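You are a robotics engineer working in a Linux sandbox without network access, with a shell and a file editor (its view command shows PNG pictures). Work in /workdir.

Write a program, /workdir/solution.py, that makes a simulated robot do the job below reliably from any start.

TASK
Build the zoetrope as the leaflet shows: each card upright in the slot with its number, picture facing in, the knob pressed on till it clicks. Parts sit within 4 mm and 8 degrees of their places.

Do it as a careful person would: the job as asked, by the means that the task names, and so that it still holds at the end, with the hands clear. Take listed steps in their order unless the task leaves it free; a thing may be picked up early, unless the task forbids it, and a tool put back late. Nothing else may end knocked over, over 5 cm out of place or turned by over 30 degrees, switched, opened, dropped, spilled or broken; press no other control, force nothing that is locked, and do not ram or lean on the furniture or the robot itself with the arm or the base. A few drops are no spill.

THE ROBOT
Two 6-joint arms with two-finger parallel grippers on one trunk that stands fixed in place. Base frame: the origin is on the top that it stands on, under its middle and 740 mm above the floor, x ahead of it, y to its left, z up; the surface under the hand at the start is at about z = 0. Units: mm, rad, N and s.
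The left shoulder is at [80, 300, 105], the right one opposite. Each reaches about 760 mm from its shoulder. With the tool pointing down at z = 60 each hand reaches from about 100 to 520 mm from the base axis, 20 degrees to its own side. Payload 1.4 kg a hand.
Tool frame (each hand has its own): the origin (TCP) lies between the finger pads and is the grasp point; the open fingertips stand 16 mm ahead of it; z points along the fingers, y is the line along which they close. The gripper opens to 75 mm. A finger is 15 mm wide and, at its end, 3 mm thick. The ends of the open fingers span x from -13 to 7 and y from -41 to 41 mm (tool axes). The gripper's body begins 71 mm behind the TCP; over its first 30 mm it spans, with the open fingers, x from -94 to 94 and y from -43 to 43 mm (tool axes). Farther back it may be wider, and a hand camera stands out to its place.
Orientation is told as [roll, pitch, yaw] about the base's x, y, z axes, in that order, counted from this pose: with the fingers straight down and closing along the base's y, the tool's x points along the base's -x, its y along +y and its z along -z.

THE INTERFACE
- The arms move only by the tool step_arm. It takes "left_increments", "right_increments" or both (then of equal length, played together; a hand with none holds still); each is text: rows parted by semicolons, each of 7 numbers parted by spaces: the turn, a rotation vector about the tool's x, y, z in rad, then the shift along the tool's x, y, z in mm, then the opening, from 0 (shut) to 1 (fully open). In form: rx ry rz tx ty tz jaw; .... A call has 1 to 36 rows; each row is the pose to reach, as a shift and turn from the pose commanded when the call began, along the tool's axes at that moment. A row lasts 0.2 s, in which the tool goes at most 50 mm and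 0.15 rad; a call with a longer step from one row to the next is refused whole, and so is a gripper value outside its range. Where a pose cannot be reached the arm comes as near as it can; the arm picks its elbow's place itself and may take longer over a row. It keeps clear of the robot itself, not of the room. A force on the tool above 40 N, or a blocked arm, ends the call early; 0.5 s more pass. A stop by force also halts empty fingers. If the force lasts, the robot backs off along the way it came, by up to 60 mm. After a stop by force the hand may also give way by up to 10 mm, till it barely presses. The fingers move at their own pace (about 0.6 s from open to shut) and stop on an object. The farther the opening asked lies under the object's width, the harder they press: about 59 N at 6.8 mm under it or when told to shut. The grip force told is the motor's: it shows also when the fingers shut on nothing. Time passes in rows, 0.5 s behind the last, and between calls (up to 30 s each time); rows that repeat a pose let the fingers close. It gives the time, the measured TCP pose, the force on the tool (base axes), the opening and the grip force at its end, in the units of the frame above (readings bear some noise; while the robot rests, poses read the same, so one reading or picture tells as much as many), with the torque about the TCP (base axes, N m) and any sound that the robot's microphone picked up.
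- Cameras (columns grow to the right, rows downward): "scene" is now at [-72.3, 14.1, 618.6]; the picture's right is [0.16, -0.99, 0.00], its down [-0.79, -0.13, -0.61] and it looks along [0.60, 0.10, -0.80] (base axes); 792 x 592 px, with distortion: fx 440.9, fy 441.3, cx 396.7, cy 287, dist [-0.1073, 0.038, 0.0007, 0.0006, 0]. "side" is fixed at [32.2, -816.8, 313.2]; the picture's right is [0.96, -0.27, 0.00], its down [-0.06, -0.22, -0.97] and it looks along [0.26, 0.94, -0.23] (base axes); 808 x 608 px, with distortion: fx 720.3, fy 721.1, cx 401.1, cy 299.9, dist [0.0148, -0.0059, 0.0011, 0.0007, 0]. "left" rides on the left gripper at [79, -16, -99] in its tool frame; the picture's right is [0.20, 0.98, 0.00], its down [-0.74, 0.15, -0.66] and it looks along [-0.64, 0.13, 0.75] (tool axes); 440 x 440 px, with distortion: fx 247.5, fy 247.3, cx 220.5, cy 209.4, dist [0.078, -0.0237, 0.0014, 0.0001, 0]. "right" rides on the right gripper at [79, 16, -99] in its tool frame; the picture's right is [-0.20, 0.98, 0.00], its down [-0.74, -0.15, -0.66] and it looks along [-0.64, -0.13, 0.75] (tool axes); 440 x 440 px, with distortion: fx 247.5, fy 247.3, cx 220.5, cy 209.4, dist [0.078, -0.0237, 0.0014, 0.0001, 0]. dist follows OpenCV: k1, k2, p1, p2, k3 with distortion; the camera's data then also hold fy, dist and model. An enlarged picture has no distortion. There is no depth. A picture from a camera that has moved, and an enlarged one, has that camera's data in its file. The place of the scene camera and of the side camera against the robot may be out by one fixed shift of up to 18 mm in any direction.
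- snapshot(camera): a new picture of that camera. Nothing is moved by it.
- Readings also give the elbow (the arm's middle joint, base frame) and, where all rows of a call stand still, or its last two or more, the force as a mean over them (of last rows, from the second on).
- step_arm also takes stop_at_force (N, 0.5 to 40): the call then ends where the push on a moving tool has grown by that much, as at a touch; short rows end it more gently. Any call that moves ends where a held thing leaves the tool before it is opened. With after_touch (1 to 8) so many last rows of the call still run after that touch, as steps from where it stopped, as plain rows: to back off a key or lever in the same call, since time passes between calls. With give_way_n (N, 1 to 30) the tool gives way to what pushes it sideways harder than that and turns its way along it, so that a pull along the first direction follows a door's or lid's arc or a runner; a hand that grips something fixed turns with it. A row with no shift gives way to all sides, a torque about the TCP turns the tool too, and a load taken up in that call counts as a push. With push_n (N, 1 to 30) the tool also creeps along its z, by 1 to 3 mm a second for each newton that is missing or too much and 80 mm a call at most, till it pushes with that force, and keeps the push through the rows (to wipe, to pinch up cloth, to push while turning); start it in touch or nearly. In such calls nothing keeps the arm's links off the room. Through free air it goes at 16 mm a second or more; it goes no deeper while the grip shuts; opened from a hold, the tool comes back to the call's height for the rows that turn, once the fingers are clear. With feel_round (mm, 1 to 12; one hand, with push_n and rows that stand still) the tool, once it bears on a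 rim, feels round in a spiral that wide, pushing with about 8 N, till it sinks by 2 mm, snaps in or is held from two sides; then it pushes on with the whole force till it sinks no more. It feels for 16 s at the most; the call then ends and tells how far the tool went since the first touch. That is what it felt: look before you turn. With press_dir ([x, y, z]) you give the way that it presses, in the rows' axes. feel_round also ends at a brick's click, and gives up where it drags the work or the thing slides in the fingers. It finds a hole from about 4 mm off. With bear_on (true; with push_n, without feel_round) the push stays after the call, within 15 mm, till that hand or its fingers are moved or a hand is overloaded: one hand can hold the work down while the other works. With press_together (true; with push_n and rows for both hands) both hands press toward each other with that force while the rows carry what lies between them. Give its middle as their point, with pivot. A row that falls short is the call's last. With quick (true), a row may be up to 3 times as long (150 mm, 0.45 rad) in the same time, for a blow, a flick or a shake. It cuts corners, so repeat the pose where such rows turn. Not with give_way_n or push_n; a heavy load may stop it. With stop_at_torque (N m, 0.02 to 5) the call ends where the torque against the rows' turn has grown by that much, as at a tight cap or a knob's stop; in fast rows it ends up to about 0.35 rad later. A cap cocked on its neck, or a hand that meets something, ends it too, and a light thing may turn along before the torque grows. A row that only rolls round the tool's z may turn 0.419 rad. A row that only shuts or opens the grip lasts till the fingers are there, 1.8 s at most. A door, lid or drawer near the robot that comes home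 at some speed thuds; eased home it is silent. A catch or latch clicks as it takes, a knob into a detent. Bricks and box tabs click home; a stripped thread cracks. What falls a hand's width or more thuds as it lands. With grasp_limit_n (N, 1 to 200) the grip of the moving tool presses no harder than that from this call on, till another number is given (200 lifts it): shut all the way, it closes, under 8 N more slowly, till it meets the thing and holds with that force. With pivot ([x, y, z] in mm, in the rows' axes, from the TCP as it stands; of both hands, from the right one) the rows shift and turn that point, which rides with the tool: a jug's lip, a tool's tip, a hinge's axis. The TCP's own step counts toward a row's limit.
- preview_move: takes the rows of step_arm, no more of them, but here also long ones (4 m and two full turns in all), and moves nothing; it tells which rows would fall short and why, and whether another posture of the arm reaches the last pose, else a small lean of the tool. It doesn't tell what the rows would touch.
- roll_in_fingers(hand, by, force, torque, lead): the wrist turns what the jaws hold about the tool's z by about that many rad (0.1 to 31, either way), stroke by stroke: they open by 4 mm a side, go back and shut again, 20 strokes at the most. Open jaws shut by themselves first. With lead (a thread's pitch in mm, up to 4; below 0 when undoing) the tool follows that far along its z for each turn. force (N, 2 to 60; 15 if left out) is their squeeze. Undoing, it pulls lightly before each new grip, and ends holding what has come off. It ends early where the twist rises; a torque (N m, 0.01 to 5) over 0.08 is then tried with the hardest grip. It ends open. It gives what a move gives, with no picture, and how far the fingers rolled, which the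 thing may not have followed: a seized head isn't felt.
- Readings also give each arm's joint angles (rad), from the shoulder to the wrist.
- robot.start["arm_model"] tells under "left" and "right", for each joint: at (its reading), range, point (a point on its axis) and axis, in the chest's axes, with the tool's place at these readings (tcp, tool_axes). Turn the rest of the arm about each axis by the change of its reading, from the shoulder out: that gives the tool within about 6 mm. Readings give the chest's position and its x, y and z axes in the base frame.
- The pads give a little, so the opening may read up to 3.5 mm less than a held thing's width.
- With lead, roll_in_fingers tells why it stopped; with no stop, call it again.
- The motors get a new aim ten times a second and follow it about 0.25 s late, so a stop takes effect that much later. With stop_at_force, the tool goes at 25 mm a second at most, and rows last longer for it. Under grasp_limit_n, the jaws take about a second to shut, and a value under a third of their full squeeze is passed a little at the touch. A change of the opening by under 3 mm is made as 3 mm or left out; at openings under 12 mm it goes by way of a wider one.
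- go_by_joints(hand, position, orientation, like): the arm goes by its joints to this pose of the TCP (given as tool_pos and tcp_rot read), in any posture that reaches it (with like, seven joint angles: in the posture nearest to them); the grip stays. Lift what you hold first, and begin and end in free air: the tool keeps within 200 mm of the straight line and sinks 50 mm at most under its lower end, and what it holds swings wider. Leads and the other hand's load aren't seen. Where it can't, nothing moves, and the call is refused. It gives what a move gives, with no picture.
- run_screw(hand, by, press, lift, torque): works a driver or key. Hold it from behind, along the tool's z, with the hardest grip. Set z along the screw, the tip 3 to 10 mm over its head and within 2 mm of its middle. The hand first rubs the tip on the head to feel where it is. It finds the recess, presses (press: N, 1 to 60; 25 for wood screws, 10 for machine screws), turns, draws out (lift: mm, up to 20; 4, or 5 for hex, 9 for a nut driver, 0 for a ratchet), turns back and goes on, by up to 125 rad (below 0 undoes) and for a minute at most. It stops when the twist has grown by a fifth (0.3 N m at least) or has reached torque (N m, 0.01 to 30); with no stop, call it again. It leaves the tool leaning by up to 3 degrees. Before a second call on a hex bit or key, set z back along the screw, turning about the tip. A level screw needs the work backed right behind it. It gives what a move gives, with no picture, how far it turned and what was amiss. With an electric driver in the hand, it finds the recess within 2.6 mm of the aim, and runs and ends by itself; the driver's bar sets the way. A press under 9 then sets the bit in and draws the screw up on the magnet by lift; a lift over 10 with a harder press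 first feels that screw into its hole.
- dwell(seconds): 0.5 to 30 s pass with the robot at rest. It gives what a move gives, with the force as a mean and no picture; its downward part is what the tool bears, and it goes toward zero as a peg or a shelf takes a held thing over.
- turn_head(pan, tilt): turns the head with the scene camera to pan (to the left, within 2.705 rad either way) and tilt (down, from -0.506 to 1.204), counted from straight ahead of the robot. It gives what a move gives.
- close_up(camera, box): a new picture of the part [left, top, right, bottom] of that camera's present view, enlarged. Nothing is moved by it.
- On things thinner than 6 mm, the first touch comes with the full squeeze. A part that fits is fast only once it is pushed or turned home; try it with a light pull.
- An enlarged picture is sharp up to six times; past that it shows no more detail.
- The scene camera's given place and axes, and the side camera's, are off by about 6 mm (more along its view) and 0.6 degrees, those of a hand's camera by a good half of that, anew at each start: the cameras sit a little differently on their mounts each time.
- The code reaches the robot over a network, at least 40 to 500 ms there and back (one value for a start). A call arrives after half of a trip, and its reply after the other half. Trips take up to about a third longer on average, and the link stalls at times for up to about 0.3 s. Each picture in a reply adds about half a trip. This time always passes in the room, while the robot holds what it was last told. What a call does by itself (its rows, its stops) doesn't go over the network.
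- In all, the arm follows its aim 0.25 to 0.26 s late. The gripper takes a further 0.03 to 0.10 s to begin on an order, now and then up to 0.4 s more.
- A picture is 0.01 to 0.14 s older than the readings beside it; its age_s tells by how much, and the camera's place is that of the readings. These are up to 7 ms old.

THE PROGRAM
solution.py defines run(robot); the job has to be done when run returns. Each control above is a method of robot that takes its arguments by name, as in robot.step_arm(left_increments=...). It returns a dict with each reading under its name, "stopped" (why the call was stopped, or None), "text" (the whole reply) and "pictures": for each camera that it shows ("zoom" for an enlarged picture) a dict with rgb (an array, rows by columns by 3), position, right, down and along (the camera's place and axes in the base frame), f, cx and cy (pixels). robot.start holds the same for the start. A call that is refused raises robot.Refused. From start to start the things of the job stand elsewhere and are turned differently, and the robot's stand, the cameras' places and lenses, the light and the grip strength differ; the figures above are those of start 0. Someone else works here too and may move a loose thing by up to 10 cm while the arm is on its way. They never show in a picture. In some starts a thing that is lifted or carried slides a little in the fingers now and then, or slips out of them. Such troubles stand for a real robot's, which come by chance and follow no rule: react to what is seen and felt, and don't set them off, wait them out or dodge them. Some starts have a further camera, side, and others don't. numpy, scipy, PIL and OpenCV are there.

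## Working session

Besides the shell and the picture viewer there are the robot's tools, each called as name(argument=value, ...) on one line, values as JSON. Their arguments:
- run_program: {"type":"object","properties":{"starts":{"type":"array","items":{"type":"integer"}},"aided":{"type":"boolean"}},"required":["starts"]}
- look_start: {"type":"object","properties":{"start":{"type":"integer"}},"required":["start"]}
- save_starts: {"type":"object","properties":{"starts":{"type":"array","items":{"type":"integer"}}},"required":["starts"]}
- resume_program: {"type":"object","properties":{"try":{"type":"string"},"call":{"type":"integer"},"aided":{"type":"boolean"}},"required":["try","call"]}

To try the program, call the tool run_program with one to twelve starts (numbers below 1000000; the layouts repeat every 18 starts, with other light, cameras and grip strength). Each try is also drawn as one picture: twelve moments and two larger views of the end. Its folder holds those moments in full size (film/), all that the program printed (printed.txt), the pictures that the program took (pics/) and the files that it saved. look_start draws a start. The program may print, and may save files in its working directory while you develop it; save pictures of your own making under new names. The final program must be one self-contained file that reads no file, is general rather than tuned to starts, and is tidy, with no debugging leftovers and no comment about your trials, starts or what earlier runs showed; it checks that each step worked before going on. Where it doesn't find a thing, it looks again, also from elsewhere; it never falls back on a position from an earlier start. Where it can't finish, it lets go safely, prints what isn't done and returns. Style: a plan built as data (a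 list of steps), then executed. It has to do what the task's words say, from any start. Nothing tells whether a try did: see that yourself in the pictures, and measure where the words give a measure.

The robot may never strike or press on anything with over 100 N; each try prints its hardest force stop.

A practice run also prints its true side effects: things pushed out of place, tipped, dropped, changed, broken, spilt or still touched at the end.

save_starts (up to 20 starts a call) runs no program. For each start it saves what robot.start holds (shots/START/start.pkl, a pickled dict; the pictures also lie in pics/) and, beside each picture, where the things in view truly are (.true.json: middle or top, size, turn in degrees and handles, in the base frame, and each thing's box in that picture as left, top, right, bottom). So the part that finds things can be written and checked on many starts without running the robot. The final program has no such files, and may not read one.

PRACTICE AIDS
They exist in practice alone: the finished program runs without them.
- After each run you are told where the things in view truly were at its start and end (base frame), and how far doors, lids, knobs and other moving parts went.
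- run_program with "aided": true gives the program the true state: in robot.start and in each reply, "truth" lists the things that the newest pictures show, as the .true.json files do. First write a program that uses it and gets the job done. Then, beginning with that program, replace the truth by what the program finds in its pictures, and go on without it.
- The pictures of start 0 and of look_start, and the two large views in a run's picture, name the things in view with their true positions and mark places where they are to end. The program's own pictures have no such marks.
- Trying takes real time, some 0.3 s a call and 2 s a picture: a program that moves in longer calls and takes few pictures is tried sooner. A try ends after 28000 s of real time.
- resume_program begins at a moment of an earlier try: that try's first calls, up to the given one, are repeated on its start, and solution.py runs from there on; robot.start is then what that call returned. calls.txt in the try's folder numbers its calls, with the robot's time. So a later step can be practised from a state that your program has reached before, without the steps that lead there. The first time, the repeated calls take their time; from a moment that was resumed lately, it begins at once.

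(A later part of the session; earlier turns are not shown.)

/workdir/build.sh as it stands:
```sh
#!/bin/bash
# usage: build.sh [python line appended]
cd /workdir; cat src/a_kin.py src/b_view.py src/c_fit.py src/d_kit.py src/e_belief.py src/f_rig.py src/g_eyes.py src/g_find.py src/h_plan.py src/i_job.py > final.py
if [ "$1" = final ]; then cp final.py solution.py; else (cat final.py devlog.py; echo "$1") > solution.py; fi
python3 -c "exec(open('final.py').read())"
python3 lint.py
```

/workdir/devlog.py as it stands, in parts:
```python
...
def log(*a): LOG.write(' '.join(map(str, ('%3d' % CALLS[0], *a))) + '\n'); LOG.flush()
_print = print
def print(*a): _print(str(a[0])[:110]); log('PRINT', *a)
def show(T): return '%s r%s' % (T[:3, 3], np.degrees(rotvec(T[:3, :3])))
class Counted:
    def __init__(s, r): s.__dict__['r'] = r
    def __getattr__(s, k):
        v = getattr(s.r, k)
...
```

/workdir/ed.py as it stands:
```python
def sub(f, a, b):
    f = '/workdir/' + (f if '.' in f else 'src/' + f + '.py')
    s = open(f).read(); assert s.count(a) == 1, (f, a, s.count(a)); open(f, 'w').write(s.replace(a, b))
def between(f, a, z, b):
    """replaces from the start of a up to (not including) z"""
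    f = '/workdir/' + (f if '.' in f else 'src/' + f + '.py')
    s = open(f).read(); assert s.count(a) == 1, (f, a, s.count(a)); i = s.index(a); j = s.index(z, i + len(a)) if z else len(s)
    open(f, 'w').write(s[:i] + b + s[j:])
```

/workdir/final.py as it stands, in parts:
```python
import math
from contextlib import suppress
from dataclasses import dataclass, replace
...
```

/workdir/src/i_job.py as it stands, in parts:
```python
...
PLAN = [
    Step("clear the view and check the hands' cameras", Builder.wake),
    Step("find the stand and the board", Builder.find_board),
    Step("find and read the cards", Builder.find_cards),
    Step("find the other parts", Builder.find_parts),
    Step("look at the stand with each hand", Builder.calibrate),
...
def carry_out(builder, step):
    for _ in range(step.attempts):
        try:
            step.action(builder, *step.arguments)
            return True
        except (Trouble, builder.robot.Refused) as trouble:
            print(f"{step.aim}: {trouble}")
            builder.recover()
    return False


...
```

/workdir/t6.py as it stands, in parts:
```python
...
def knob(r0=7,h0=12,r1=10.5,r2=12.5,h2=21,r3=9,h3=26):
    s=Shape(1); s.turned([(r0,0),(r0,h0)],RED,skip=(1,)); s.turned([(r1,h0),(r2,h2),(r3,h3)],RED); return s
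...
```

View /workdir/v/m.png

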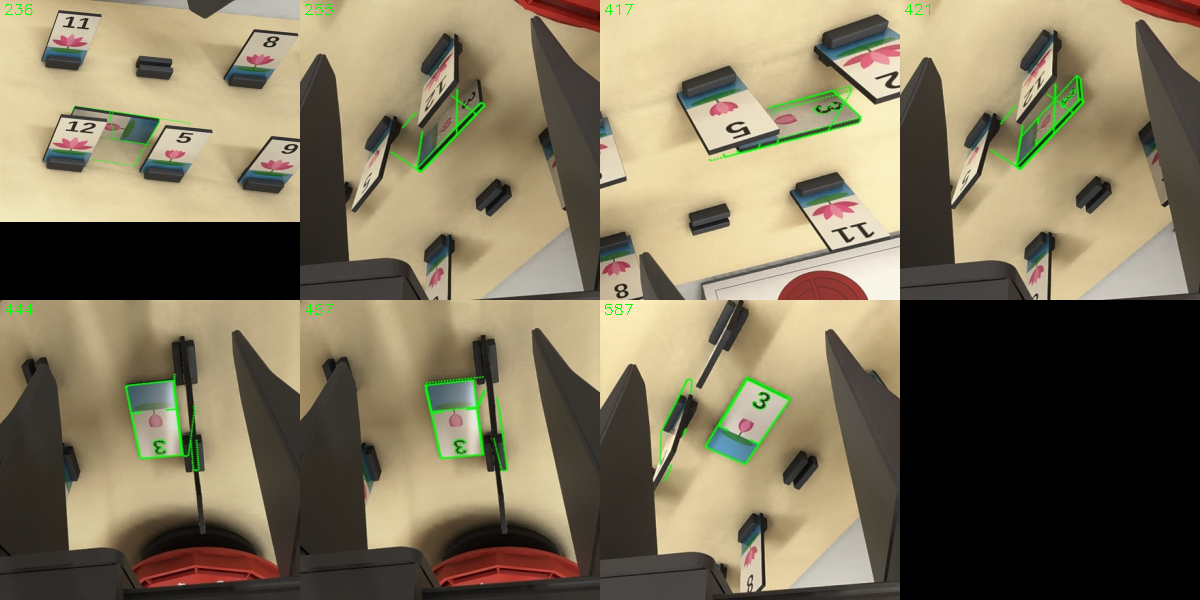

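```bash
cd /workdir && cat src/b_view.py; sed -n 1,94p src/g_find.py
```

```text
# ---------------------------------------------------------------- pictures

# An edge's cue is the mix of red, green and blue that is higher inside the edge than outside it.
NONE, ANY, DARK, SLATE, RED, GOLD, WHITE, BUFF = range(8)
CUES = {DARK: (-0.4, -0.4, -0.2), SLATE: (-1.5, 0.6, 0.0), RED: (0.8, -1.2, 0.0), GOLD: (0.6, 0.0, -1.1),
        WHITE: (-0.5, 0.0, 1.3), BUFF: (0.75, 0.75, -1.5)}


class View:
    """A picture as a pinhole camera would take it."""

    def __init__(self, picture, camera):
        self.camera = camera
        self.f = np.array([picture["f"], picture.get("fy", picture["f"])], float)
        self.c = np.array([picture["cx"], picture["cy"]], float)
        self.rgb = np.ascontiguousarray(picture["rgb"], np.uint8)
        if picture.get("dist") is not None:
            self.rgb = cv2.undistort(self.rgb, lens_of(picture)[0], lens_of(picture)[1])
        self.size = np.array(self.rgb.shape[1::-1])
        self.blurs = {}
        grain = self.blurred(0.8)[::3, ::3] - self.blurred(1.6)[::3, ::3]
        self.grain = 1.5 * float(np.median(np.abs(grain)))

    def blurred(self, sigma):
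        if sigma not in self.blurs:
            self.blurs[sigma] = cv2.GaussianBlur(self.rgb.astype(np.float32), (0, 0), sigma)
        return self.blurs[sigma]

    def pixels(self, Y):
        return Y[..., :2] / np.maximum(Y[..., 2:], 1.0) * self.f + self.c

    def shows(self, uv, border=3):
        return ((uv >= border) & (uv <= self.size - 1 - border)).all(-1)


def lens_of(picture):
    K = np.array([[picture["f"], 0, picture["cx"]], [0, picture.get("fy", picture["f"]), picture["cy"]], [0, 0, 1.0]])
    return K, np.array(picture["dist"], float) if picture.get("dist") is not None else np.zeros(5)


def camera_frame(picture):
    axes = np.array([picture["right"], picture["down"], picture["along"]], float).T
    return frame(Rotation.from_matrix(axes).as_matrix(), picture["position"])


def sample(image, uv):
    uv = np.asarray(uv, np.float32)
    grid = uv.reshape(-1, uv.shape[-2], 2)
    out = cv2.remap(image, grid, None, cv2.INTER_LINEAR, borderMode=cv2.BORDER_REPLICATE)
    return out.reshape(uv.shape[:-1] + image.shape[2:])


def dots(a, b):
    return (a * b).sum(-1)


# ---------------------------------------------------------------- shapes

class Solid:
    """A convex lump, for what hides what and for clearances."""

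    def __init__(self, corners):
        self.corners = np.asarray(corners, float)
        self.planes = np.unique(ConvexHull(self.corners).equations.round(5), axis=0)
        self.middle = (self.corners.min(0) + self.corners.max(0)) / 2
        self.radius = np.linalg.norm(self.corners - self.middle, axis=1).max()

    def distance(self, X):
        return (X @ self.planes[:, :3].T + self.planes[:, 3]).max(-1)

    def hides(self, X, eye, grow):
        way = eye - X
        t = np.clip(dots(self.middle - X, way) / dots(way, way), 0, 1)
        near = np.linalg.norm(X + t[:, None] * way - self.middle, axis=1) < self.radius + max(grow, 0)
        if near.any():
            out = X[near] @ self.planes[:, :3].T + self.planes[:, 3] - grow
            rate = way[near] @ self.planes[:, :3].T + 1e-9
            t = -out / rate
            near[near] = np.where(rate < 0, t, 0).max(1).clip(0) < np.where(rate > 0, t, 1).min(1).clip(None, 1)
        return near


def block(xs, ys, zs):
    return np.array([(x, y, z) for x in xs for y in ys for z in zs], float)


def circle(r, z, n=16, phase=0.0):
    a = phase + np.arange(n) * 2 * math.pi / n
    return np.stack([r * np.cos(a), r * np.sin(a), np.full(n, float(z))], 1)


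def rod(a, b, r, rings=2):
    return apply(pointing(a, b), np.vstack([circle(r, z, 8) for z in np.linspace(0, math.dist(a, b), rings)]))


class Shape:
    """Points on a part's edges. Each has two faces, and cues for when the first, the second or both show."""

    def __init__(self, pitch):
        self.pitch, self.rows, self.flanks, self.solids = pitch, np.zeros((0, 15)), [], []
        self.pattern = None         # points on circles round the axis, and how pale the part looks there
        self.backdrops = []         # solids against which the part's own dark edges don't show

    @cached_property
    def cloud(self):
        """Points that stand for the part in clearances and in framing pictures."""
        points = np.vstack([solid.corners for solid in self.solids] + [self.rows[:, :3]])
        return points[np.unique(np.floor(points / 4), axis=0, return_index=True)[1]]

    @cached_property
    def middle(self):
        return (self.cloud.min(0) + self.cloud.max(0)) / 2

    @cached_property
    def radius(self):
        return float(np.linalg.norm(self.cloud - self.middle, axis=1).max())

    def add(self, *columns):
        n = len(columns[0])
        self.rows = np.vstack([self.rows, np.hstack([np.broadcast_to(c, (n, 3)) for c in columns])])

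    def spread(self, length):
        n = max(1, round(length / self.pitch))
        return ((np.arange(n) + 0.5) / n)[:, None]

    def line(self, a, b, face1, face2, cues, R=np.eye(3)):
        a, b = R @ a, R @ b
        self.add(a + (b - a) * self.spread(norm(b - a)), unit(b - a), R @ unit(face1), R @ unit(face2), cues)

    def painted(self, a, b, face, cue):
        """A border between colours on a flat face; the cue's inside lies left of the way from a to b."""
        out = 0.01 * unit(np.cross(np.subtract(b, a), face))
        self.line(a, b, face - out, face + out, (NONE, NONE, cue))

    def printed(self, loop, face, cue):
        for a, b in zip(loop, np.roll(loop, -1, 0)):
            if math.dist(a, b) > 1.5:
                self.painted(a, b, face, cue)

    def rim(self, r, z, face1, face2, cues):
        """A circular edge; its faces are given as (outward, upward)."""
        out = circle(1, 0, max(12, round(2 * math.pi * r / self.pitch)))
        faces = [out * unit(f)[0] + EZ * unit(f)[1] for f in (face1, face2)]
        self.add(out * r + EZ * z, np.cross(EZ, out), *faces, cues)

    def turned(self, profile, cue, creases=(), skip=()):
        """A convex body of revolution from (radius, height) pairs, bottom to top."""
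        faces = [(0, -1)] + [(b[1] - a[1], a[0] - b[0]) for a, b in zip(profile, profile[1:])] + [(0, 1)]
        for k, (r, z) in enumerate(profile):
            if k not in skip:
                self.rim(r, z, faces[k], faces[k + 1], (cue, cue, ANY if k in creases else NONE))
        self.flanks += [(*a, *b, cue) for a, b in zip(profile, profile[1:]) if math.dist(a, b) > 2]
        self.solids.append(Solid(np.vstack([circle(r, z) for r, z in profile])))

    def outline(self, eye):
        """Points, tangents, outward directions and cues of the edges that face an eye."""
        P, D, A, B, C = np.split(self.rows, 5, axis=1)
        sight = (eye - P) / np.linalg.norm(eye - P, axis=1, keepdims=True)
        grazing = 0.2 * (dots(A, B) > 0.99)
        a, b = dots(A, sight) > grazing, dots(B, sight) > grazing
        parts = [(P, D, np.where((a & b)[:, None], B - A, A + B), np.select([a & b, a, b], [C[:, 2], C[:, 0], C[:, 1]]))]
        for r0, z0, r1, z1, cue in self.flanks:
            c = (r0 + (r1 - r0) * (eye[2] - z0) / (z1 - z0)) / max(math.hypot(*eye[:2]), 1e-6)
            for s in (-1, 1) if abs(c) < 1 else ():
                out = circle(1, 0, 1, math.atan2(eye[1], eye[0]) + s * math.acos(c))[0]
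                way = out * (r1 - r0) + EZ * (z1 - z0)
                X = out * r0 + EZ * z0 + way * self.spread(norm(way))
                parts.append((X, X * 0 + unit(way), X * 0 + out * (z1 - z0) + EZ * (r0 - r1), np.full(len(X), cue)))
        P, D, O, C = (np.concatenate(column) for column in zip(*parts))
        keep = C != NONE
        for solid in self.solids:
            keep &= ~solid.hides(P, eye, -0.3)
        for solid in self.backdrops:
            keep &= (C != DARK) | ~solid.hides(P, 2 * P - eye, 0)
        return P[keep], D[keep], O[keep], C[keep].astype(int)


# ---------------------------------------------------------------- matching edges

def image_edges(view, M, P, D, O):
    """Edge points of a part at M in the camera's frame: their places there, pixels and outward normals."""
    Y = apply(M, P)
    uv = view.pixels(Y)
    along = view.pixels(Y + 0.1 * D @ M[:3, :3].T) - uv
    n = along[:, ::-1] * (1, -1) / (np.linalg.norm(along, axis=1, keepdims=True) + 1e-9)
    return Y, uv, n * np.where(dots(n, view.pixels(Y + 0.1 * O @ M[:3, :3].T) - uv) < 0, -1, 1)[:, None]


def cue_steps(fall, cues):
    """How strongly colour differences (inside less outside) show each edge's cue."""
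    out = np.linalg.norm(fall, axis=-1) * 0.6
    for cue in set(cues.tolist()) - {ANY}:
        out[cues == cue] = fall[cues == cue] @ np.array(CUES[cue], np.float32)
    return out


def find_edges(view, uv, n, cues, doubt):
    """Offset along each normal to the likeliest edge within a few `doubt` pixels, and its clearness (0..1)."""
    reach = int(2.5 * doubt + 3)
    s = np.arange(-reach - 1, reach + 2, dtype=float)
    line = uv[:, None] + n[:, None] * s[:, None]
    side = (n[:, ::-1] * (1.5, -1.5))[:, None]
    left, mid, right = (sample(view.blurred(0.8), line + k * side) for k in (-1, 0, 1))
    colour = (left + mid + right) / 3
    fall = colour[:, :-2] - colour[:, 2:]
    step = cue_steps(fall, cues)
    square = dots(fall, fall)
    aslant = dots(left - right, left - right)[:, 1:-1]
    floor = 2.0 + 4.0 * view.grain + 0.02 * colour[:, 1:-1].mean(-1)
    clear = step.clip(0) ** 2 / (step ** 2 + floor ** 2) * square / (square + aslant + 1e-6)
    peak = np.zeros(step.shape, bool)
    peak[:, 1:-1] = (step[:, 1:-1] >= step[:, :-2]) & (step[:, 1:-1] > step[:, 2:])
    worth = peak * clear * step.clip(0) ** 0.3 * np.exp(-0.5 * (s[1:-1] / (1.5 * doubt + 0.5)) ** 2)
    i, k = np.arange(len(uv)), worth.argmax(1).clip(1, step.shape[1] - 2)
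    a, b, c = step[i, k - 1], step[i, k], step[i, k + 1]
    return s[k + 1] + np.clip(0.5 * (a - c) / np.minimum(a - 2 * b + c, -1e-6), -0.5, 0.5), clear[i, k] * peak[i, k]


def likely_shifts(view, uv, n, cues, spread, slack, count):
    """Picture shifts, within the 2 x 2 covariance `spread`, that lay an outline on edges to about `slack` pixels."""
    every = max(1, len(uv) // 160)
    uv, n, cues = uv[::every], n[::every], cues[::every]
    reach = np.minimum(3.5 * np.sqrt(np.diag(spread)), view.size * 0.7)
    cell = max(1.0, slack, reach.max() / 45)
    small = cv2.resize(view.blurred(0.8), None, fx=1 / cell, fy=1 / cell, interpolation=cv2.INTER_AREA)
    small = cv2.GaussianBlur(small, (0, 0), 0.7)
    gx, gy = cv2.Sobel(small, -1, 1, 0) / -4, cv2.Sobel(small, -1, 0, 1) / -4
    rx, ry = np.ceil(reach / cell).astype(int) + 1
    total = np.zeros((2 * ry + 1, 2 * rx + 1), np.float32)
    at = np.round((uv + 0.5) / cell - 0.5).astype(int)
    for cue in set(cues.tolist()):
        mix = np.array(CUES.get(cue, (0.3, 0.3, 0.4)), np.float32)
        g = np.stack([gx @ mix, gy @ mix], -1)
        g /= np.sqrt(dots(g, g) + (5 + 3 * view.grain) ** 2)[..., None]
        g = np.pad(g, ((2 * ry, 2 * ry), (2 * rx, 2 * rx), (0, 0)))
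        for (x, y), normal in zip(at[cues == cue] + (rx, ry), n[cues == cue].astype(np.float32)):
            patch = g[max(y, 0):y + 2 * ry + 1, max(x, 0):x + 2 * rx + 1]
            if min(x, y) >= 0 and patch.shape[:2] == total.shape:
                agree = patch @ normal
                total += (np.abs(agree) if cue == ANY else agree.clip(0)) ** 3
    shifts = np.stack(np.meshgrid(np.arange(-rx, rx + 1), np.arange(-ry, ry + 1)), -1) * cell
    total *= np.exp(-0.02 * dots(shifts @ np.linalg.inv(spread + np.eye(2)), shifts))
    peaks = (total == cv2.dilate(total, np.ones((5, 5)))) & (total >= 0.7 * total.max())
    return shifts[peaks][np.argsort(-total[peaks])[:count]], cell


# ---------------------------------------------------------------- finding things

CELL = 2.5
TABLE = np.stack(np.meshgrid(np.arange(-20, 700, CELL), np.arange(-800, 800, CELL), 0.0, indexing="ij"), -1)[:, :, 0]


def likeness(tones, colour):
    low, high = np.transpose(colour)
    return np.clip(np.minimum(tones - low, high - tones) / 0.1 + 0.5, 0, 1).prod(-1)


def nearness(X, point):
    return 1 / (1 + dots(X - point, X - point) / 250 ** 2)


def mark_of(name):
    """The middle of a part's coloured patch."""
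    return EZ * 14 if name in ("stand", *CARDS) else PARTS[name].shape.middle


def other_way_up(name):
    return frame(rot(EX * math.pi), EZ * PARTS[name].height)


def attitudes(name, fallen):
    """Groups of ways in which a part may lie, each with its doubt (rad). Of two that fit alike, the earlier one counts."""
    around = [rot(EZ * k * math.pi / 6) for k in range(12)]
    if name in CARDS:
        upright = around if fallen else [around[0], around[1], around[-1]], (0.01, 0.03, 0.2)
        flat = [rot(EY * s * math.pi / 2) for s in (-1, 1)]
        leaning = [rot(axis * angle) @ R for axis in (EX, EY) for angle in (-1.05, -0.5, 0.5, 1.05, math.pi / 2) for R in flat]
        down = [([turn @ R for turn in around[:6] for R in group], doubt) for group, doubt in ((flat, (0.2, 0.1, 0.1)), (leaning, 0.2))]
        return [upright] + down * fallen
    if PARTS[name].patch > 50:
        return [([np.eye(3)], (0.003, 0.003, 0.02))] + [([np.eye(3)], (0.12, 0.12, 0.02))] * (name != "stand")
    aslant = [turn @ rot(EY * 0.5) for turn in around[::2]]
    lying = [turn @ rot(EY * (math.pi / 2 if PARTS[name].reversible else 1.25)) for turn in around]
    return [([rot(EX * math.pi)], 0.015)] * (not PARTS[name].reversible) + [([np.eye(3)], 0.015), (aslant + lying, (0.22, 0.22, 0.01))]


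def read_card(view, M):
    """The name of the card whose outline is at M, by its number (None if that isn't plain), and its pose with top and front put right."""
    readings = [(0.7, None, M)]
    for pose in (M @ flip @ spun(turn) for flip in (frame(), other_way_up(CARDS[0])) for turn in (0, math.pi)):
        s = 1 if inv(pose)[0, 3] > 0 else -1
        y, z = np.meshgrid(np.arange(-14.5, 14.6, 0.33), np.arange(-9.3 - s, 9.4 + s, 0.33))
        X = np.stack([0 * y + 1.5 * s, s * y, z + card_number(1, s)[1]], -1)
        face = sample(view.blurred(0.8), view.pixels(apply(pose, X))).mean(-1)
        inks = (inked(card_number(n, s)[0], np.stack([y, z], -1)[4:-4, 4:-4]) for n in NUMBERS)
        fits = [float(cv2.matchTemplate(s * face, ink, cv2.TM_CCOEFF_NORMED).max()) for ink in inks]
        if max(fits) > sorted(fits)[-2] + 0.04:
            readings.append((max(fits), CARDS[np.argmax(fits)], pose))
    return max(readings, key=lambda reading: reading[0])[1:]


@dataclass
class Find:
    score: float = 0.0
    name: str = None
    pose: np.ndarray = None
    view: View = None
    unread: bool = False        # a card's outline whose number can't be made out


class Finder(Eyes):
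    """Finds things by their colour in a wide view, and then by their outline in an enlarged one."""

    def __init__(self, robot):
        super().__init__(robot)
        self.last_seen, self.variation = {}, cycle((0, 0.13, -0.13))

    def viewpoints(self, sides, point, turns, dips, distances):
        """Hands and poses in which their cameras look at a point through the gap between the fingers."""
        poses = []
        for side, turn, dip, far in product(sides, turns, dips, distances):
            R = tool_axes(bearing(point - FOOT[side]) + turn, math.pi / 2 - dip - 0.8)
            sight = unit((-math.sin(0.8), 0.115 * SIDES[side], math.cos(0.8)))
            poses.append((side, frame(R, point - R @ (far * sight + self.belief.place[side + " camera"][:3, 3]))))
        return poses

    def face(self, pan, dip=0.95):
        if math.dist((pan, dip), self.reply["head pan, tilt"]) > 0.2:
            self.read(self.robot.turn_head(pan=pan, tilt=dip))
            self.belief.place["head"] = camera_frame(self.robot.snapshot(camera="scene")["pictures"]["scene"])
            self.belief.loosen("scene camera", doubt_of(0.012, 3))

    def chart(self, camera):
        """A wide view, its colours against the table's, and the mask of what nothing known covers."""
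        view = self.take_bearings(camera)
        masks = np.ones((2, *view.rgb.shape[:2]), np.uint8)
        flat = [PEG] + [PARTS[name].shape for name in ("disc", "ring") if self.last_seen.keys() - {"disc", "ring"}]
        for T, shape, _ in self.screens(camera):
```

```bash
cd /workdir && python3 - <<'E'
from ed import *
sub('a_kin', '''import math
from contextlib''', '''"""Builds the zoetrope as its leaflet shows: collar, disc, sleeve, the twelve cards, ring, washer and knob.

Parts are found by their colour and placed by matching their outlines. Every match feeds one estimate of where the parts,
the hands and the cameras are, and the hands are guided by that. The job is the list PLAN at the end of this file; each
step checks its result and is tried again after trouble.
"""
import math
from contextlib''')
sub('i_job', '''        except (Trouble, builder.robot.Refused) as trouble:
''', '''        except Exception as trouble:        # whatever went wrong, the hands have to get to a safe state
''')
sub('devlog.py', '''def print(*a): _print(str(a[0])[:110]); log('PRINT', *a)
''', '''def print(*a):
    import sys; e = sys.exc_info()[1]
    if e and type(e).__name__ not in ('Trouble', 'Refused'): log('CRASH', traceback.format_exc())
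    log('PRINT', *a)
''')
E
./build.sh ""; for r in 83 85; do n=$(grep "STOPPED" runs/034_start$r/log.txt | awk '{print $1}'); sed -n "$((n-3)),$((n))p" runs/034_start$r/calls.txt; done; rm -rf runs/033_*/dbg runs/033_*/pics
```

```text
unused: [] lines 2639 longest 152
480 578.9 s close_up
481 580.9 s step_arm
482 582.2 s step_arm
483 584.6 s step_arm
219 263.8 s close_up
220 265.9 s step_arm
221 267.3 s step_arm
222 270.0 s step_arm
```

run_program(starts=[1003,2017,3046,4111,5238,6302,7457,8520,9671,10745,21893,32964])

```text
start 1003: the program ran to its end; ended at 785 s after 573 calls; force stops 0; side effects: none; picture: runs/035_start1003/film.png
truly, at the start (base frame, mm): bearing collar middle [35.0, 153.0, 6.0], turned -59.0 degrees; slotted disc middle [231.0, 365.0, 27.0], turned 63.0 degrees; spacer sleeve middle [403.0, 302.0, 26.0], turned 20.0 degrees; picture card middle [210.0, -155.0, 41.0], turned -90.0 degrees; picture card middle [210.0, -227.0, 41.0], turned -90.0 degrees; picture card middle [210.0, -299.0, 41.0], turned -90.0 degrees; picture card middle [210.0, -371.0, 41.0], turned -90.0 degrees; picture card middle [305.0, -155.0, 41.0], turned -90.0 degrees; picture card middle [305.0, -227.0, 41.0], turned -90.0 degrees; picture card middle [305.0, -299.0, 41.0], turned -90.0 degrees; picture card middle [305.0, -371.0, 41.0], turned -90.0 degrees; picture card middle [400.0, -155.0, 41.0], turned -90.0 degrees; picture card middle [400.0, -227.0, 41.0], turned -90.0 degrees; picture card middle [400.0, -299.0, 41.0], turned -90.0 degrees; picture card middle [400.0, -371.0, 41.0], turned -90.0 degrees; top ring middle [385.0, 170.0, 22.0], turned -90.0 degrees
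truly, at the end (base frame, mm): bearing collar middle [310.0, -20.0, 42.0], turned 166.0 degrees; slotted disc middle [310.0, -20.0, 65.0], turned 122.0 degrees; spacer sleeve middle [310.0, -20.0, 98.0], turned 128.0 degrees; picture card middle [367.0, 16.0, 83.0], turned -59.0 degrees; picture card middle [242.0, -22.0, 83.0], turned 92.0 degrees; picture card middle [346.0, -78.0, 83.0], turned -148.0 degrees; picture card middle [274.0, 38.0, 83.0], turned 32.0 degrees; picture card middle [277.0, -80.0, 83.0], turned 152.0 degrees; picture card middle [307.0, 48.0, 83.0], turned 2.0 degrees; picture card middle [370.0, -52.0, 83.0], turned -119.0 degrees; picture card middle [252.0, -56.0, 83.0], turned 122.0 degrees; picture card middle [312.0, -88.0, 83.0], turned -178.0 degrees; picture card middle [250.0, 12.0, 83.0], turned 62.0 degrees; picture card middle [378.0, -17.0, 83.0], turned -88.0 degrees; picture card middle [342.0, 40.0, 83.0], turned -29.0 degrees; top ring middle [310.0, -20.0, 120.0], turned -118.0 degrees

start 2017: the program ran to its end; ended at 1363 s after 877 calls; force stops 0; side effects: none; picture: runs/035_start2017/film.png
truly, at the start (base frame, mm): bearing collar middle [242.0, 44.0, 16.0], turned 61.0 degrees; slotted disc middle [312.0, 370.0, 27.0], turned -18.0 degrees; spacer sleeve middle [464.0, 371.0, 26.0], turned 66.0 degrees; picture card middle [260.0, -155.0, 41.0], turned -90.0 degrees; picture card middle [260.0, -227.0, 41.0], turned -90.0 degrees; picture card middle [260.0, -299.0, 41.0], turned -90.0 degrees; picture card middle [260.0, -371.0, 41.0], turned -90.0 degrees; picture card middle [355.0, -155.0, 41.0], turned -90.0 degrees; picture card middle [355.0, -227.0, 41.0], turned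 -90.0 degrees; picture card middle [355.0, -299.0, 41.0], turned -90.0 degrees; picture card middle [355.0, -371.0, 41.0], turned -90.0 degrees; picture card middle [450.0, -155.0, 41.0], turned -90.0 degrees; picture card middle [450.0, -227.0, 41.0], turned -90.0 degrees; picture card middle [450.0, -299.0, 41.0], turned -90.0 degrees; picture card middle [450.0, -371.0, 41.0], turned -90.0 degrees; top ring middle [435.0, 170.0, 22.0], turned -90.0 degrees
truly, at the end (base frame, mm): bearing collar middle [360.0, -19.0, 42.0], turned 31.0 degrees; slotted disc middle [360.0, -20.0, 65.0], turned 122.0 degrees; spacer sleeve middle [360.0, -20.0, 98.0], turned -139.0 degrees; picture card middle [417.0, 16.0, 83.0], turned -58.0 degrees; picture card middle [292.0, -22.0, 83.0], turned 92.0 degrees; picture card middle [396.0, -77.0, 83.0], turned -148.0 degrees; picture card middle [324.0, 38.0, 83.0], turned 32.0 degrees; picture card middle [328.0, -80.0, 83.0], turned 152.0 degrees; picture card middle [358.0, 48.0, 83.0], turned 2.0 degrees; picture card middle [420.0, -52.0, 83.0], turned -119.0 degrees; picture card middle [302.0, -56.0, 83.0], turned 122.0 degrees; picture card middle [362.0, -88.0, 83.0], turned -178.0 degrees; picture card middle [300.0, 12.0, 83.0], turned 62.0 degrees; picture card middle [428.0, -18.0, 83.0], turned -88.0 degrees; picture card middle [392.0, 40.0, 83.0], turned -28.0 degrees; top ring middle [360.0, -20.0, 120.0], turned -118.0 degrees

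start 3046: the program ran to its end; ended at 1016 s after 682 calls; force stops 0; side effects: none; picture: runs/035_start3046/film.png
truly, at the start (base frame, mm): bearing collar middle [189.0, 160.0, 11.0], turned 60.0 degrees; slotted disc middle [232.0, 353.0, 27.0], turned 60.0 degrees; spacer sleeve middle [507.0, 365.0, 26.0], turned 132.0 degrees; picture card middle [260.0, -105.0, 41.0], turned -90.0 degrees; picture card middle [260.0, -177.0, 41.0], turned -90.0 degrees; picture card middle [260.0, -249.0, 41.0], turned -90.0 degrees; picture card middle [260.0, -321.0, 41.0], turned -90.0 degrees; picture card middle [355.0, -105.0, 41.0], turned -90.0 degrees; picture card middle [355.0, -177.0, 41.0], turned -90.0 degrees; picture card middle [355.0, -249.0, 41.0], turned -90.0 degrees; picture card middle [355.0, -321.0, 41.0], turned -90.0 degrees; picture card middle [450.0, -105.0, 41.0], turned -90.0 degrees; picture card middle [450.0, -177.0, 41.0], turned -90.0 degrees; picture card middle [450.0, -249.0, 41.0], turned -90.0 degrees; picture card middle [450.0, -321.0, 41.0], turned -90.0 degrees; top ring middle [435.0, 220.0, 22.0], turned -90.0 degrees
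truly, at the end (base frame, mm): bearing collar middle [360.0, 31.0, 42.0], turned 158.0 degrees; slotted disc middle [360.0, 31.0, 65.0], turned 127.0 degrees; spacer sleeve middle [360.0, 30.0, 98.0], turned -117.0 degrees; picture card middle [414.0, 72.0, 83.0], turned -53.0 degrees; picture card middle [293.0, 22.0, 83.0], turned 97.0 degrees; picture card middle [401.0, -22.0, 83.0], turned -143.0 degrees; picture card middle [319.0, 84.0, 83.0], turned 37.0 degrees; picture card middle [334.0, -32.0, 83.0], turned 158.0 degrees; picture card middle [351.0, 98.0, 83.0], turned 7.0 degrees; picture card middle [423.0, 5.0, 83.0], turned -113.0 degrees; picture card middle [308.0, -9.0, 83.0], turned 127.0 degrees; picture card middle [369.0, -37.0, 83.0], turned -173.0 degrees; picture card middle [297.0, 57.0, 83.0], turned 67.0 degrees; picture card middle [428.0, 40.0, 83.0], turned -83.0 degrees; picture card middle [386.0, 94.0, 83.0], turned -23.0 degrees; top ring middle [360.0, 31.0, 120.0], turned -112.0 degrees

start 4111: the program ran to its end; ended at 705 s after 655 calls; force stops 0; side effects: none; picture: runs/035_start4111/film.png
truly, at the start (base frame, mm): bearing collar middle [225.0, 287.0, 16.0], turned 0.0 degrees; slotted disc middle [266.0, 476.0, 27.0], turned 38.0 degrees; spacer sleeve middle [439.0, 379.0, 26.0], turned 90.0 degrees; picture card middle [260.0, -55.0, 41.0], turned -90.0 degrees; picture card middle [260.0, -127.0, 41.0], turned -90.0 degrees; picture card middle [260.0, -199.0, 41.0], turned -90.0 degrees; picture card middle [260.0, -271.0, 41.0], turned -90.0 degrees; picture card middle [355.0, -55.0, 41.0], turned -90.0 degrees; picture card middle [355.0, -127.0, 41.0], turned -90.0 degrees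; picture card middle [355.0, -199.0, 41.0], turned -90.0 degrees; picture card middle [355.0, -271.0, 41.0], turned -90.0 degrees; picture card middle [450.0, -55.0, 41.0], turned -90.0 degrees; picture card middle [450.0, -127.0, 41.0], turned -90.0 degrees; picture card middle [450.0, -199.0, 41.0], turned -90.0 degrees; picture card middle [450.0, -271.0, 41.0], turned -90.0 degrees; top ring middle [435.0, 270.0, 22.0], turned -90.0 degrees
truly, at the end (base frame, mm): bearing collar middle [360.0, 80.0, 42.0], turned -29.0 degrees; slotted disc middle [360.0, 80.0, 65.0], turned 134.0 degrees; spacer sleeve middle [360.0, 80.0, 98.0], turned -136.0 degrees; picture card middle [409.0, 128.0, 83.0], turned -46.0 degrees; picture card middle [294.0, 64.0, 83.0], turned 104.0 degrees; picture card middle [407.0, 31.0, 83.0], turned -136.0 degrees; picture card middle [313.0, 129.0, 83.0], turned 44.0 degrees; picture card middle [341.0, 15.0, 83.0], turned 165.0 degrees; picture card middle [343.0, 146.0, 83.0], turned 14.0 degrees; picture card middle [423.0, 62.0, 83.0], turned -106.0 degrees; picture card middle [311.0, 33.0, 83.0], turned 134.0 degrees; picture card middle [376.0, 14.0, 83.0], turned -166.0 degrees; picture card middle [294.0, 99.0, 83.0], turned 74.0 degrees; picture card middle [426.0, 97.0, 83.0], turned -76.0 degrees; picture card middle [379.0, 146.0, 83.0], turned -16.0 degrees; top ring middle [360.0, 80.0, 120.0], turned -106.0 degrees

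start 5238: the program ran to its end; ended at 670 s after 561 calls; force stops 0; side effects: none; picture: runs/035_start5238/film.png
truly, at the start (base frame, mm): bearing collar middle [144.0, 96.0, 6.0], turned -127.0 degrees; slotted disc middle [237.0, 359.0, 27.0], turned 148.0 degrees; spacer sleeve middle [509.0, 364.0, 26.0], turned 141.0 degrees; picture card middle [260.0, -105.0, 41.0], turned -90.0 degrees; picture card middle [260.0, -177.0, 41.0], turned -90.0 degrees; picture card middle [260.0, -249.0, 41.0], turned -90.0 degrees; picture card middle [260.0, -321.0, 41.0], turned -90.0 degrees; picture card middle [355.0, -105.0, 41.0], turned -90.0 degrees; picture card middle [355.0, -177.0, 41.0], turned -90.0 degrees; picture card middle [355.0, -249.0, 41.0], turned -90.0 degrees; picture card middle [355.0, -321.0, 41.0], turned -90.0 degrees; picture card middle [450.0, -105.0, 41.0], turned -90.0 degrees; picture card middle [450.0, -177.0, 41.0], turned -90.0 degrees; picture card middle [450.0, -249.0, 41.0], turned -90.0 degrees; picture card middle [450.0, -321.0, 41.0], turned -90.0 degrees; top ring middle [435.0, 220.0, 22.0], turned -90.0 degrees
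truly, at the end (base frame, mm): bearing collar middle [360.0, 30.0, 42.0], turned -171.0 degrees; slotted disc middle [360.0, 30.0, 65.0], turned 121.0 degrees; spacer sleeve middle [360.0, 30.0, 98.0], turned 158.0 degrees; picture card middle [418.0, 66.0, 83.0], turned -58.0 degrees; picture card middle [292.0, 29.0, 83.0], turned 91.0 degrees; picture card middle [395.0, -28.0, 83.0], turned -148.0 degrees; picture card middle [324.0, 88.0, 83.0], turned 31.0 degrees; picture card middle [327.0, -29.0, 83.0], turned 151.0 degrees; picture card middle [358.0, 98.0, 83.0], turned 1.0 degrees; picture card middle [419.0, -3.0, 83.0], turned -119.0 degrees; picture card middle [301.0, -5.0, 83.0], turned 121.0 degrees; picture card middle [361.0, -38.0, 83.0], turned -179.0 degrees; picture card middle [300.0, 63.0, 83.0], turned 61.0 degrees; picture card middle [428.0, 32.0, 83.0], turned -89.0 degrees; picture card middle [392.0, 90.0, 83.0], turned -29.0 degrees; top ring middle [360.0, 30.0, 120.0], turned -119.0 degrees

start 6302: the program ran to its end; ended at 929 s after 657 calls; force stops 0; side effects: none; picture: runs/035_start6302/film.png
truly, at the start (base frame, mm): bearing collar middle [109.0, 139.0, 6.0], turned 141.0 degrees; slotted disc middle [289.0, 490.0, 26.0], turned 124.0 degrees; spacer sleeve middle [457.0, 456.0, 26.0], turned -105.0 degrees; picture card middle [260.0, -55.0, 41.0], turned -90.0 degrees; picture card middle [260.0, -127.0, 41.0], turned -90.0 degrees; picture card middle [260.0, -199.0, 41.0], turned -90.0 degrees; picture card middle [260.0, -271.0, 41.0], turned -90.0 degrees; picture card middle [355.0, -55.0, 41.0], turned -90.0 degrees; picture card middle [355.0, -127.0, 41.0], turned -90.0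 degrees; picture card middle [355.0, -199.0, 41.0], turned -90.0 degrees; picture card middle [355.0, -271.0, 41.0], turned -90.0 degrees; picture card middle [450.0, -55.0, 41.0], turned -90.0 degrees; picture card middle [450.0, -127.0, 41.0], turned -90.0 degrees; picture card middle [450.0, -199.0, 41.0], turned -90.0 degrees; picture card middle [450.0, -271.0, 41.0], turned -90.0 degrees; top ring middle [435.0, 270.0, 22.0], turned -90.0 degrees
truly, at the end (base frame, mm): bearing collar middle [360.0, 80.0, 42.0], turned 173.0 degrees; slotted disc middle [360.0, 80.0, 65.0], turned -118.0 degrees; spacer sleeve middle [360.0, 80.0, 98.0], turned 19.0 degrees; picture card middle [300.0, 113.0, 83.0], turned 62.0 degrees; picture card middle [395.0, 23.0, 83.0], turned -148.0 degrees; picture card middle [392.0, 140.0, 83.0], turned -28.0 degrees; picture card middle [327.0, 21.0, 83.0], turned 152.0 degrees; picture card middle [428.0, 82.0, 83.0], turned -89.0 degrees; picture card middle [302.0, 45.0, 83.0], turned 122.0 degrees; picture card middle [358.0, 148.0, 83.0], turned 2.0 degrees; picture card middle [420.0, 48.0, 83.0], turned -118.0 degrees; picture card middle [418.0, 116.0, 83.0], turned -59.0 degrees; picture card middle [362.0, 12.0, 83.0], turned -178.0 degrees; picture card middle [324.0, 138.0, 83.0], turned 32.0 degrees; picture card middle [292.0, 78.0, 83.0], turned 92.0 degrees; top ring middle [360.0, 80.0, 120.0], turned -118.0 degrees

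start 7457: the program ran to its end; ended at 8463 s after 3246 calls; force stops 0; side effects: none; picture: runs/035_start7457/film.png
truly, at the start (base frame, mm): bearing collar middle [204.0, 230.0, 16.0], turned 178.0 degrees; slotted disc middle [242.0, 418.0, 27.0], turned 13.0 degrees; spacer sleeve middle [498.0, 348.0, 26.0], turned 100.0 degrees; picture card middle [260.0, -105.0, 41.0], turned -90.0 degrees; picture card middle [260.0, -177.0, 41.0], turned -90.0 degrees; picture card middle [260.0, -249.0, 41.0], turned -90.0 degrees; picture card middle [260.0, -321.0, 41.0], turned -90.0 degrees; picture card middle [355.0, -105.0, 41.0], turned -90.0 degrees; picture card middle [355.0, -177.0, 41.0], turned -90.0 degrees; picture card middle [355.0, -249.0, 41.0], turned -90.0 degrees; picture card middle [355.0, -321.0, 41.0], turned -90.0 degrees; picture card middle [450.0, -105.0, 41.0], turned -90.0 degrees; picture card middle [450.0, -177.0, 41.0], turned -90.0 degrees; picture card middle [450.0, -249.0, 41.0], turned -90.0 degrees; picture card middle [450.0, -321.0, 41.0], turned -90.0 degrees; top ring middle [435.0, 220.0, 22.0], turned -90.0 degrees
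truly, at the end (base frame, mm): bearing collar middle [336.0, 48.0, 42.0], turned 114.0 degrees; slotted disc middle [335.0, 48.0, 65.0], turned 60.0 degrees; spacer sleeve middle [335.0, 48.0, 98.0], turned 156.0 degrees; picture card middle [301.0, 106.0, 83.0], turned 30.0 degrees; picture card middle [222.0, -179.0, 41.0], turned -94.0 degrees; picture card middle [158.0, -8.0, 16.0], turned 170.0 degrees; picture card middle [213.0, -323.0, 41.0], turned -94.0 degrees; picture card middle [394.0, 82.0, 83.0], turned -59.0 degrees; picture card middle [331.0, -225.0, 17.0], turned -144.0 degrees; picture card middle [335.0, -20.0, 83.0], turned -180.0 degrees; picture card middle [306.0, -330.0, 41.0], turned -94.0 degrees; picture card middle [334.0, 114.0, 83.0], turned 0.0 degrees; picture card middle [128.0, -89.0, 16.0], turned 59.0 degrees; picture card middle [339.0, -89.0, 18.0], turned -178.0 degrees; picture card middle [402.0, -335.0, 41.0], turned -94.0 degrees; top ring middle [422.0, 206.0, 22.0], turned -94.0 degrees

start 8520: the program ran to its end; ended at 1055 s after 617 calls; force stops 0; side effects: none; picture: runs/035_start8520/film.png
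truly, at the start (base frame, mm): bearing collar middle [110.0, -97.0, 6.0], turned -166.0 degrees; slotted disc middle [217.0, 152.0, 27.0], turned 130.0 degrees; spacer sleeve middle [432.0, 189.0, 26.0], turned 111.0 degrees; picture card middle [260.0, -305.0, 41.0], turned -90.0 degrees; picture card middle [260.0, -377.0, 41.0], turned -90.0 degrees; picture card middle [260.0, -449.0, 41.0], turned -90.0 degrees; picture card middle [260.0, -521.0, 41.0], turned -90.0 degrees; picture card middle [355.0, -305.0, 41.0], turned -90.0 degrees; picture card middle [355.0, -377.0, 41.0], turned -90.0 degrees; picture card middle [355.0, -449.0, 41.0], turned -90.0 degrees; picture card middle [355.0, -521.0, 41.0], turned -90.0 degrees; picture card middle [450.0, -305.0, 41.0], turned -90.0 degrees; picture card middle [450.0, -377.0, 41.0], turned -90.0 degrees; picture card middle [450.0, -449.0, 41.0], turned -90.0 degrees; picture card middle [450.0, -521.0, 41.0], turned -90.0 degrees; top ring middle [435.0, 20.0, 22.0], turned -90.0 degrees
truly, at the end (base frame, mm): bearing collar middle [360.0, -170.0, 42.0], turned 164.0 degrees; slotted disc middle [360.0, -170.0, 65.0], turned 107.0 degrees; spacer sleeve middle [360.0, -170.0, 98.0], turned 109.0 degrees; picture card middle [426.0, -150.0, 83.0], turned -73.0 degrees; picture card middle [294.0, -154.0, 83.0], turned 77.0 degrees; picture card middle [380.0, -233.0, 83.0], turned -163.0 degrees; picture card middle [341.0, -105.0, 83.0], turned 17.0 degrees; picture card middle [314.0, -220.0, 83.0], turned 137.0 degrees; picture card middle [376.0, -103.0, 83.0], turned -13.0 degrees; picture card middle [410.0, -216.0, 83.0], turned -133.0 degrees; picture card middle [295.0, -190.0, 83.0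], turned 107.0 degrees; picture card middle [345.0, -236.0, 83.0], turned 168.0 degrees; picture card middle [311.0, -123.0, 83.0], turned 47.0 degrees; picture card middle [427.0, -185.0, 83.0], turned -103.0 degrees; picture card middle [407.0, -120.0, 83.0], turned -43.0 degrees; top ring middle [361.0, -170.0, 120.0], turned -133.0 degrees

start 9671: the program ran to its end; ended at 709 s after 587 calls; force stops 0; side effects: none; picture: runs/035_start9671/film.png
truly, at the start (base frame, mm): bearing collar middle [204.0, 230.0, 16.0], turned 178.0 degrees; slotted disc middle [242.0, 418.0, 27.0], turned 13.0 degrees; spacer sleeve middle [498.0, 348.0, 26.0], turned 100.0 degrees; picture card middle [260.0, -105.0, 41.0], turned -90.0 degrees; picture card middle [260.0, -177.0, 41.0], turned -90.0 degrees; picture card middle [260.0, -249.0, 41.0], turned -90.0 degrees; picture card middle [260.0, -321.0, 41.0], turned -90.0 degrees; picture card middle [355.0, -105.0, 41.0], turned -90.0 degrees; picture card middle [355.0, -177.0, 41.0], turned -90.0 degrees; picture card middle [355.0, -249.0, 41.0], turned -90.0 degrees; picture card middle [355.0, -321.0, 41.0], turned -90.0 degrees; picture card middle [450.0, -105.0, 41.0], turned -90.0 degrees; picture card middle [450.0, -177.0, 41.0], turned -90.0 degrees; picture card middle [450.0, -249.0, 41.0], turned -90.0 degrees; picture card middle [450.0, -321.0, 41.0], turned -90.0 degrees; top ring middle [435.0, 220.0, 22.0], turned -90.0 degrees
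truly, at the end (base frame, mm): bearing collar middle [361.0, 30.0, 42.0], turned 113.0 degrees; slotted disc middle [360.0, 30.0, 65.0], turned 119.0 degrees; spacer sleeve middle [360.0, 30.0, 98.0], turned -118.0 degrees; picture card middle [420.0, 63.0, 83.0], turned -61.0 degrees; picture card middle [292.0, 32.0, 83.0], turned 89.0 degrees; picture card middle [392.0, -30.0, 83.0], turned -151.0 degrees; picture card middle [327.0, 90.0, 83.0], turned 29.0 degrees; picture card middle [324.0, -28.0, 83.0], turned 149.0 degrees; picture card middle [362.0, 98.0, 83.0], turned -1.0 degrees; picture card middle [418.0, -5.0, 83.0], turned -122.0 degrees; picture card middle [300.0, -2.0, 83.0], turned 119.0 degrees; picture card middle [358.0, -38.0, 83.0], turned 179.0 degrees; picture card middle [302.0, 66.0, 83.0], turned 59.0 degrees; picture card middle [428.0, 29.0, 83.0], turned -91.0 degrees; picture card middle [395.0, 88.0, 83.0], turned -32.0 degrees; top ring middle [361.0, 31.0, 120.0], turned -121.0 degrees

start 10745: the program ran to its end; ended at 862 s after 637 calls; force stops 0; side effects: none; picture: runs/035_start10745/film.png
truly, at the start (base frame, mm): bearing collar middle [203.0, 70.0, 16.0], turned 95.0 degrees; slotted disc middle [348.0, 341.0, 26.0], turned -15.0 degrees; spacer sleeve middle [503.0, 236.0, 26.0], turned -41.0 degrees; picture card middle [260.0, -205.0, 41.0], turned -90.0 degrees; picture card middle [260.0, -277.0, 41.0], turned -90.0 degrees; picture card middle [260.0, -349.0, 41.0], turned -90.0 degrees; picture card middle [260.0, -421.0, 41.0], turned -90.0 degrees; picture card middle [355.0, -205.0, 41.0], turned -90.0 degrees; picture card middle [355.0, -277.0, 41.0], turned -90.0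 degrees; picture card middle [355.0, -349.0, 41.0], turned -90.0 degrees; picture card middle [355.0, -421.0, 41.0], turned -90.0 degrees; picture card middle [450.0, -205.0, 41.0], turned -90.0 degrees; picture card middle [450.0, -277.0, 41.0], turned -90.0 degrees; picture card middle [450.0, -349.0, 41.0], turned -90.0 degrees; picture card middle [450.0, -421.0, 41.0], turned -90.0 degrees; top ring middle [363.0, 111.0, 22.0], turned 85.0 degrees
truly, at the end (base frame, mm): bearing collar middle [360.0, -70.0, 42.0], turned 50.0 degrees; slotted disc middle [360.0, -69.0, 65.0], turned 121.0 degrees; spacer sleeve middle [360.0, -69.0, 98.0], turned 124.0 degrees; picture card middle [418.0, -34.0, 83.0], turned -60.0 degrees; picture card middle [292.0, -70.0, 83.0], turned 91.0 degrees; picture card middle [395.0, -128.0, 83.0], turned -149.0 degrees; picture card middle [326.0, -11.0, 83.0], turned 31.0 degrees; picture card middle [327.0, -129.0, 83.0], turned 151.0 degrees; picture card middle [359.0, -1.0, 83.0], turned 0.0 degrees; picture card middle [419.0, -103.0, 83.0], turned -119.0 degrees; picture card middle [301.0, -104.0, 83.0], turned 121.0 degrees; picture card middle [360.0, -137.0, 83.0], turned -179.0 degrees; picture card middle [301.0, -36.0, 83.0], turned 60.0 degrees; picture card middle [428.0, -68.0, 83.0], turned -89.0 degrees; picture card middle [393.0, -10.0, 83.0], turned -29.0 degrees; top ring middle [360.0, -69.0, 120.0], turned 121.0 degrees

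start 21893: the program ran to its end; ended at 841 s after 643 calls; force stops 0; side effects: none; picture: runs/035_start21893/film.png
truly, at the start (base frame, mm): bearing collar middle [204.0, 230.0, 16.0], turned 178.0 degrees; slotted disc middle [242.0, 418.0, 27.0], turned 13.0 degrees; spacer sleeve middle [498.0, 348.0, 26.0], turned 100.0 degrees; picture card middle [260.0, -105.0, 41.0], turned -90.0 degrees; picture card middle [260.0, -177.0, 41.0], turned -90.0 degrees; picture card middle [260.0, -249.0, 41.0], turned -90.0 degrees; picture card middle [260.0, -321.0, 41.0], turned -90.0 degrees; picture card middle [355.0, -105.0, 41.0], turned -90.0 degrees; picture card middle [355.0, -177.0, 41.0], turned -90.0 degrees; picture card middle [355.0, -249.0, 41.0], turned -90.0 degrees; picture card middle [355.0, -321.0, 41.0], turned -90.0 degrees; picture card middle [450.0, -105.0, 41.0], turned -90.0 degrees; picture card middle [450.0, -177.0, 41.0], turned -90.0 degrees; picture card middle [450.0, -249.0, 41.0], turned -90.0 degrees; picture card middle [450.0, -321.0, 41.0], turned -90.0 degrees; top ring middle [435.0, 220.0, 22.0], turned -90.0 degrees
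truly, at the end (base frame, mm): bearing collar middle [361.0, 30.0, 42.0], turned 139.0 degrees; slotted disc middle [360.0, 30.0, 65.0], turned 130.0 degrees; spacer sleeve middle [360.0, 30.0, 98.0], turned -86.0 degrees; picture card middle [412.0, 74.0, 83.0], turned -49.0 degrees; picture card middle [293.0, 18.0, 83.0], turned 100.0 degrees; picture card middle [404.0, -22.0, 83.0], turned -140.0 degrees; picture card middle [316.0, 82.0, 83.0], turned 40.0 degrees; picture card middle [337.0, -34.0, 83.0], turned 160.0 degrees; picture card middle [348.0, 97.0, 83.0], turned 10.0 degrees; picture card middle [424.0, 7.0, 83.0], turned -110.0 degrees; picture card middle [308.0, -14.0, 83.0], turned 131.0 degrees; picture card middle [372.0, -37.0, 83.0], turned -170.0 degrees; picture card middle [298.0, 53.0, 83.0], turned 70.0 degrees; picture card middle [427.0, 42.0, 83.0], turned -80.0 degrees; picture card middle [383.0, 94.0, 83.0], turned -19.0 degrees; top ring middle [361.0, 30.0, 120.0], turned -110.0 degrees

start 32964: the program ran to its end; ended at 1089 s after 805 calls; force stops 0; side effects: none; picture: runs/035_start32964/film.png
truly, at the start (base frame, mm): bearing collar middle [110.0, -97.0, 6.0], turned -166.0 degrees; slotted disc middle [217.0, 152.0, 27.0], turned 130.0 degrees; spacer sleeve middle [432.0, 189.0, 26.0], turned 111.0 degrees; picture card middle [260.0, -305.0, 41.0], turned -90.0 degrees; picture card middle [260.0, -377.0, 41.0], turned -90.0 degrees; picture card middle [260.0, -449.0, 41.0], turned -90.0 degrees; picture card middle [260.0, -521.0, 41.0], turned -90.0 degrees; picture card middle [355.0, -305.0, 41.0], turned -90.0 degrees; picture card middle [355.0, -377.0, 41.0], turned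 -90.0 degrees; picture card middle [355.0, -449.0, 41.0], turned -90.0 degrees; picture card middle [355.0, -521.0, 41.0], turned -90.0 degrees; picture card middle [450.0, -305.0, 41.0], turned -90.0 degrees; picture card middle [450.0, -377.0, 41.0], turned -90.0 degrees; picture card middle [450.0, -449.0, 41.0], turned -90.0 degrees; picture card middle [450.0, -521.0, 41.0], turned -90.0 degrees; top ring middle [435.0, 20.0, 22.0], turned -90.0 degrees
truly, at the end (base frame, mm): bearing collar middle [360.0, -169.0, 42.0], turned 161.0 degrees; slotted disc middle [360.0, -169.0, 65.0], turned 117.0 degrees; spacer sleeve middle [360.0, -169.0, 98.0], turned 117.0 degrees; picture card middle [421.0, -138.0, 83.0], turned -64.0 degrees; picture card middle [294.0, -166.0, 83.0], turned 87.0 degrees; picture card middle [390.0, -228.0, 83.0], turned -153.0 degrees; picture card middle [330.0, -108.0, 83.0], turned 27.0 degrees; picture card middle [323.0, -226.0, 83.0], turned 147.0 degrees; picture card middle [364.0, -101.0, 83.0], turned -3.0 degrees; picture card middle [417.0, -206.0, 83.0], turned -123.0 degrees; picture card middle [299.0, -200.0, 83.0], turned 117.0 degrees; picture card middle [357.0, -237.0, 83.0], turned 177.0 degrees; picture card middle [303.0, -132.0, 83.0], turned 57.0 degrees; picture card middle [428.0, -173.0, 83.0], turned -93.0 degrees; picture card middle [397.0, -112.0, 83.0], turned -33.0 degrees; top ring middle [361.0, -169.0, 120.0], turned -123.0 degrees
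```

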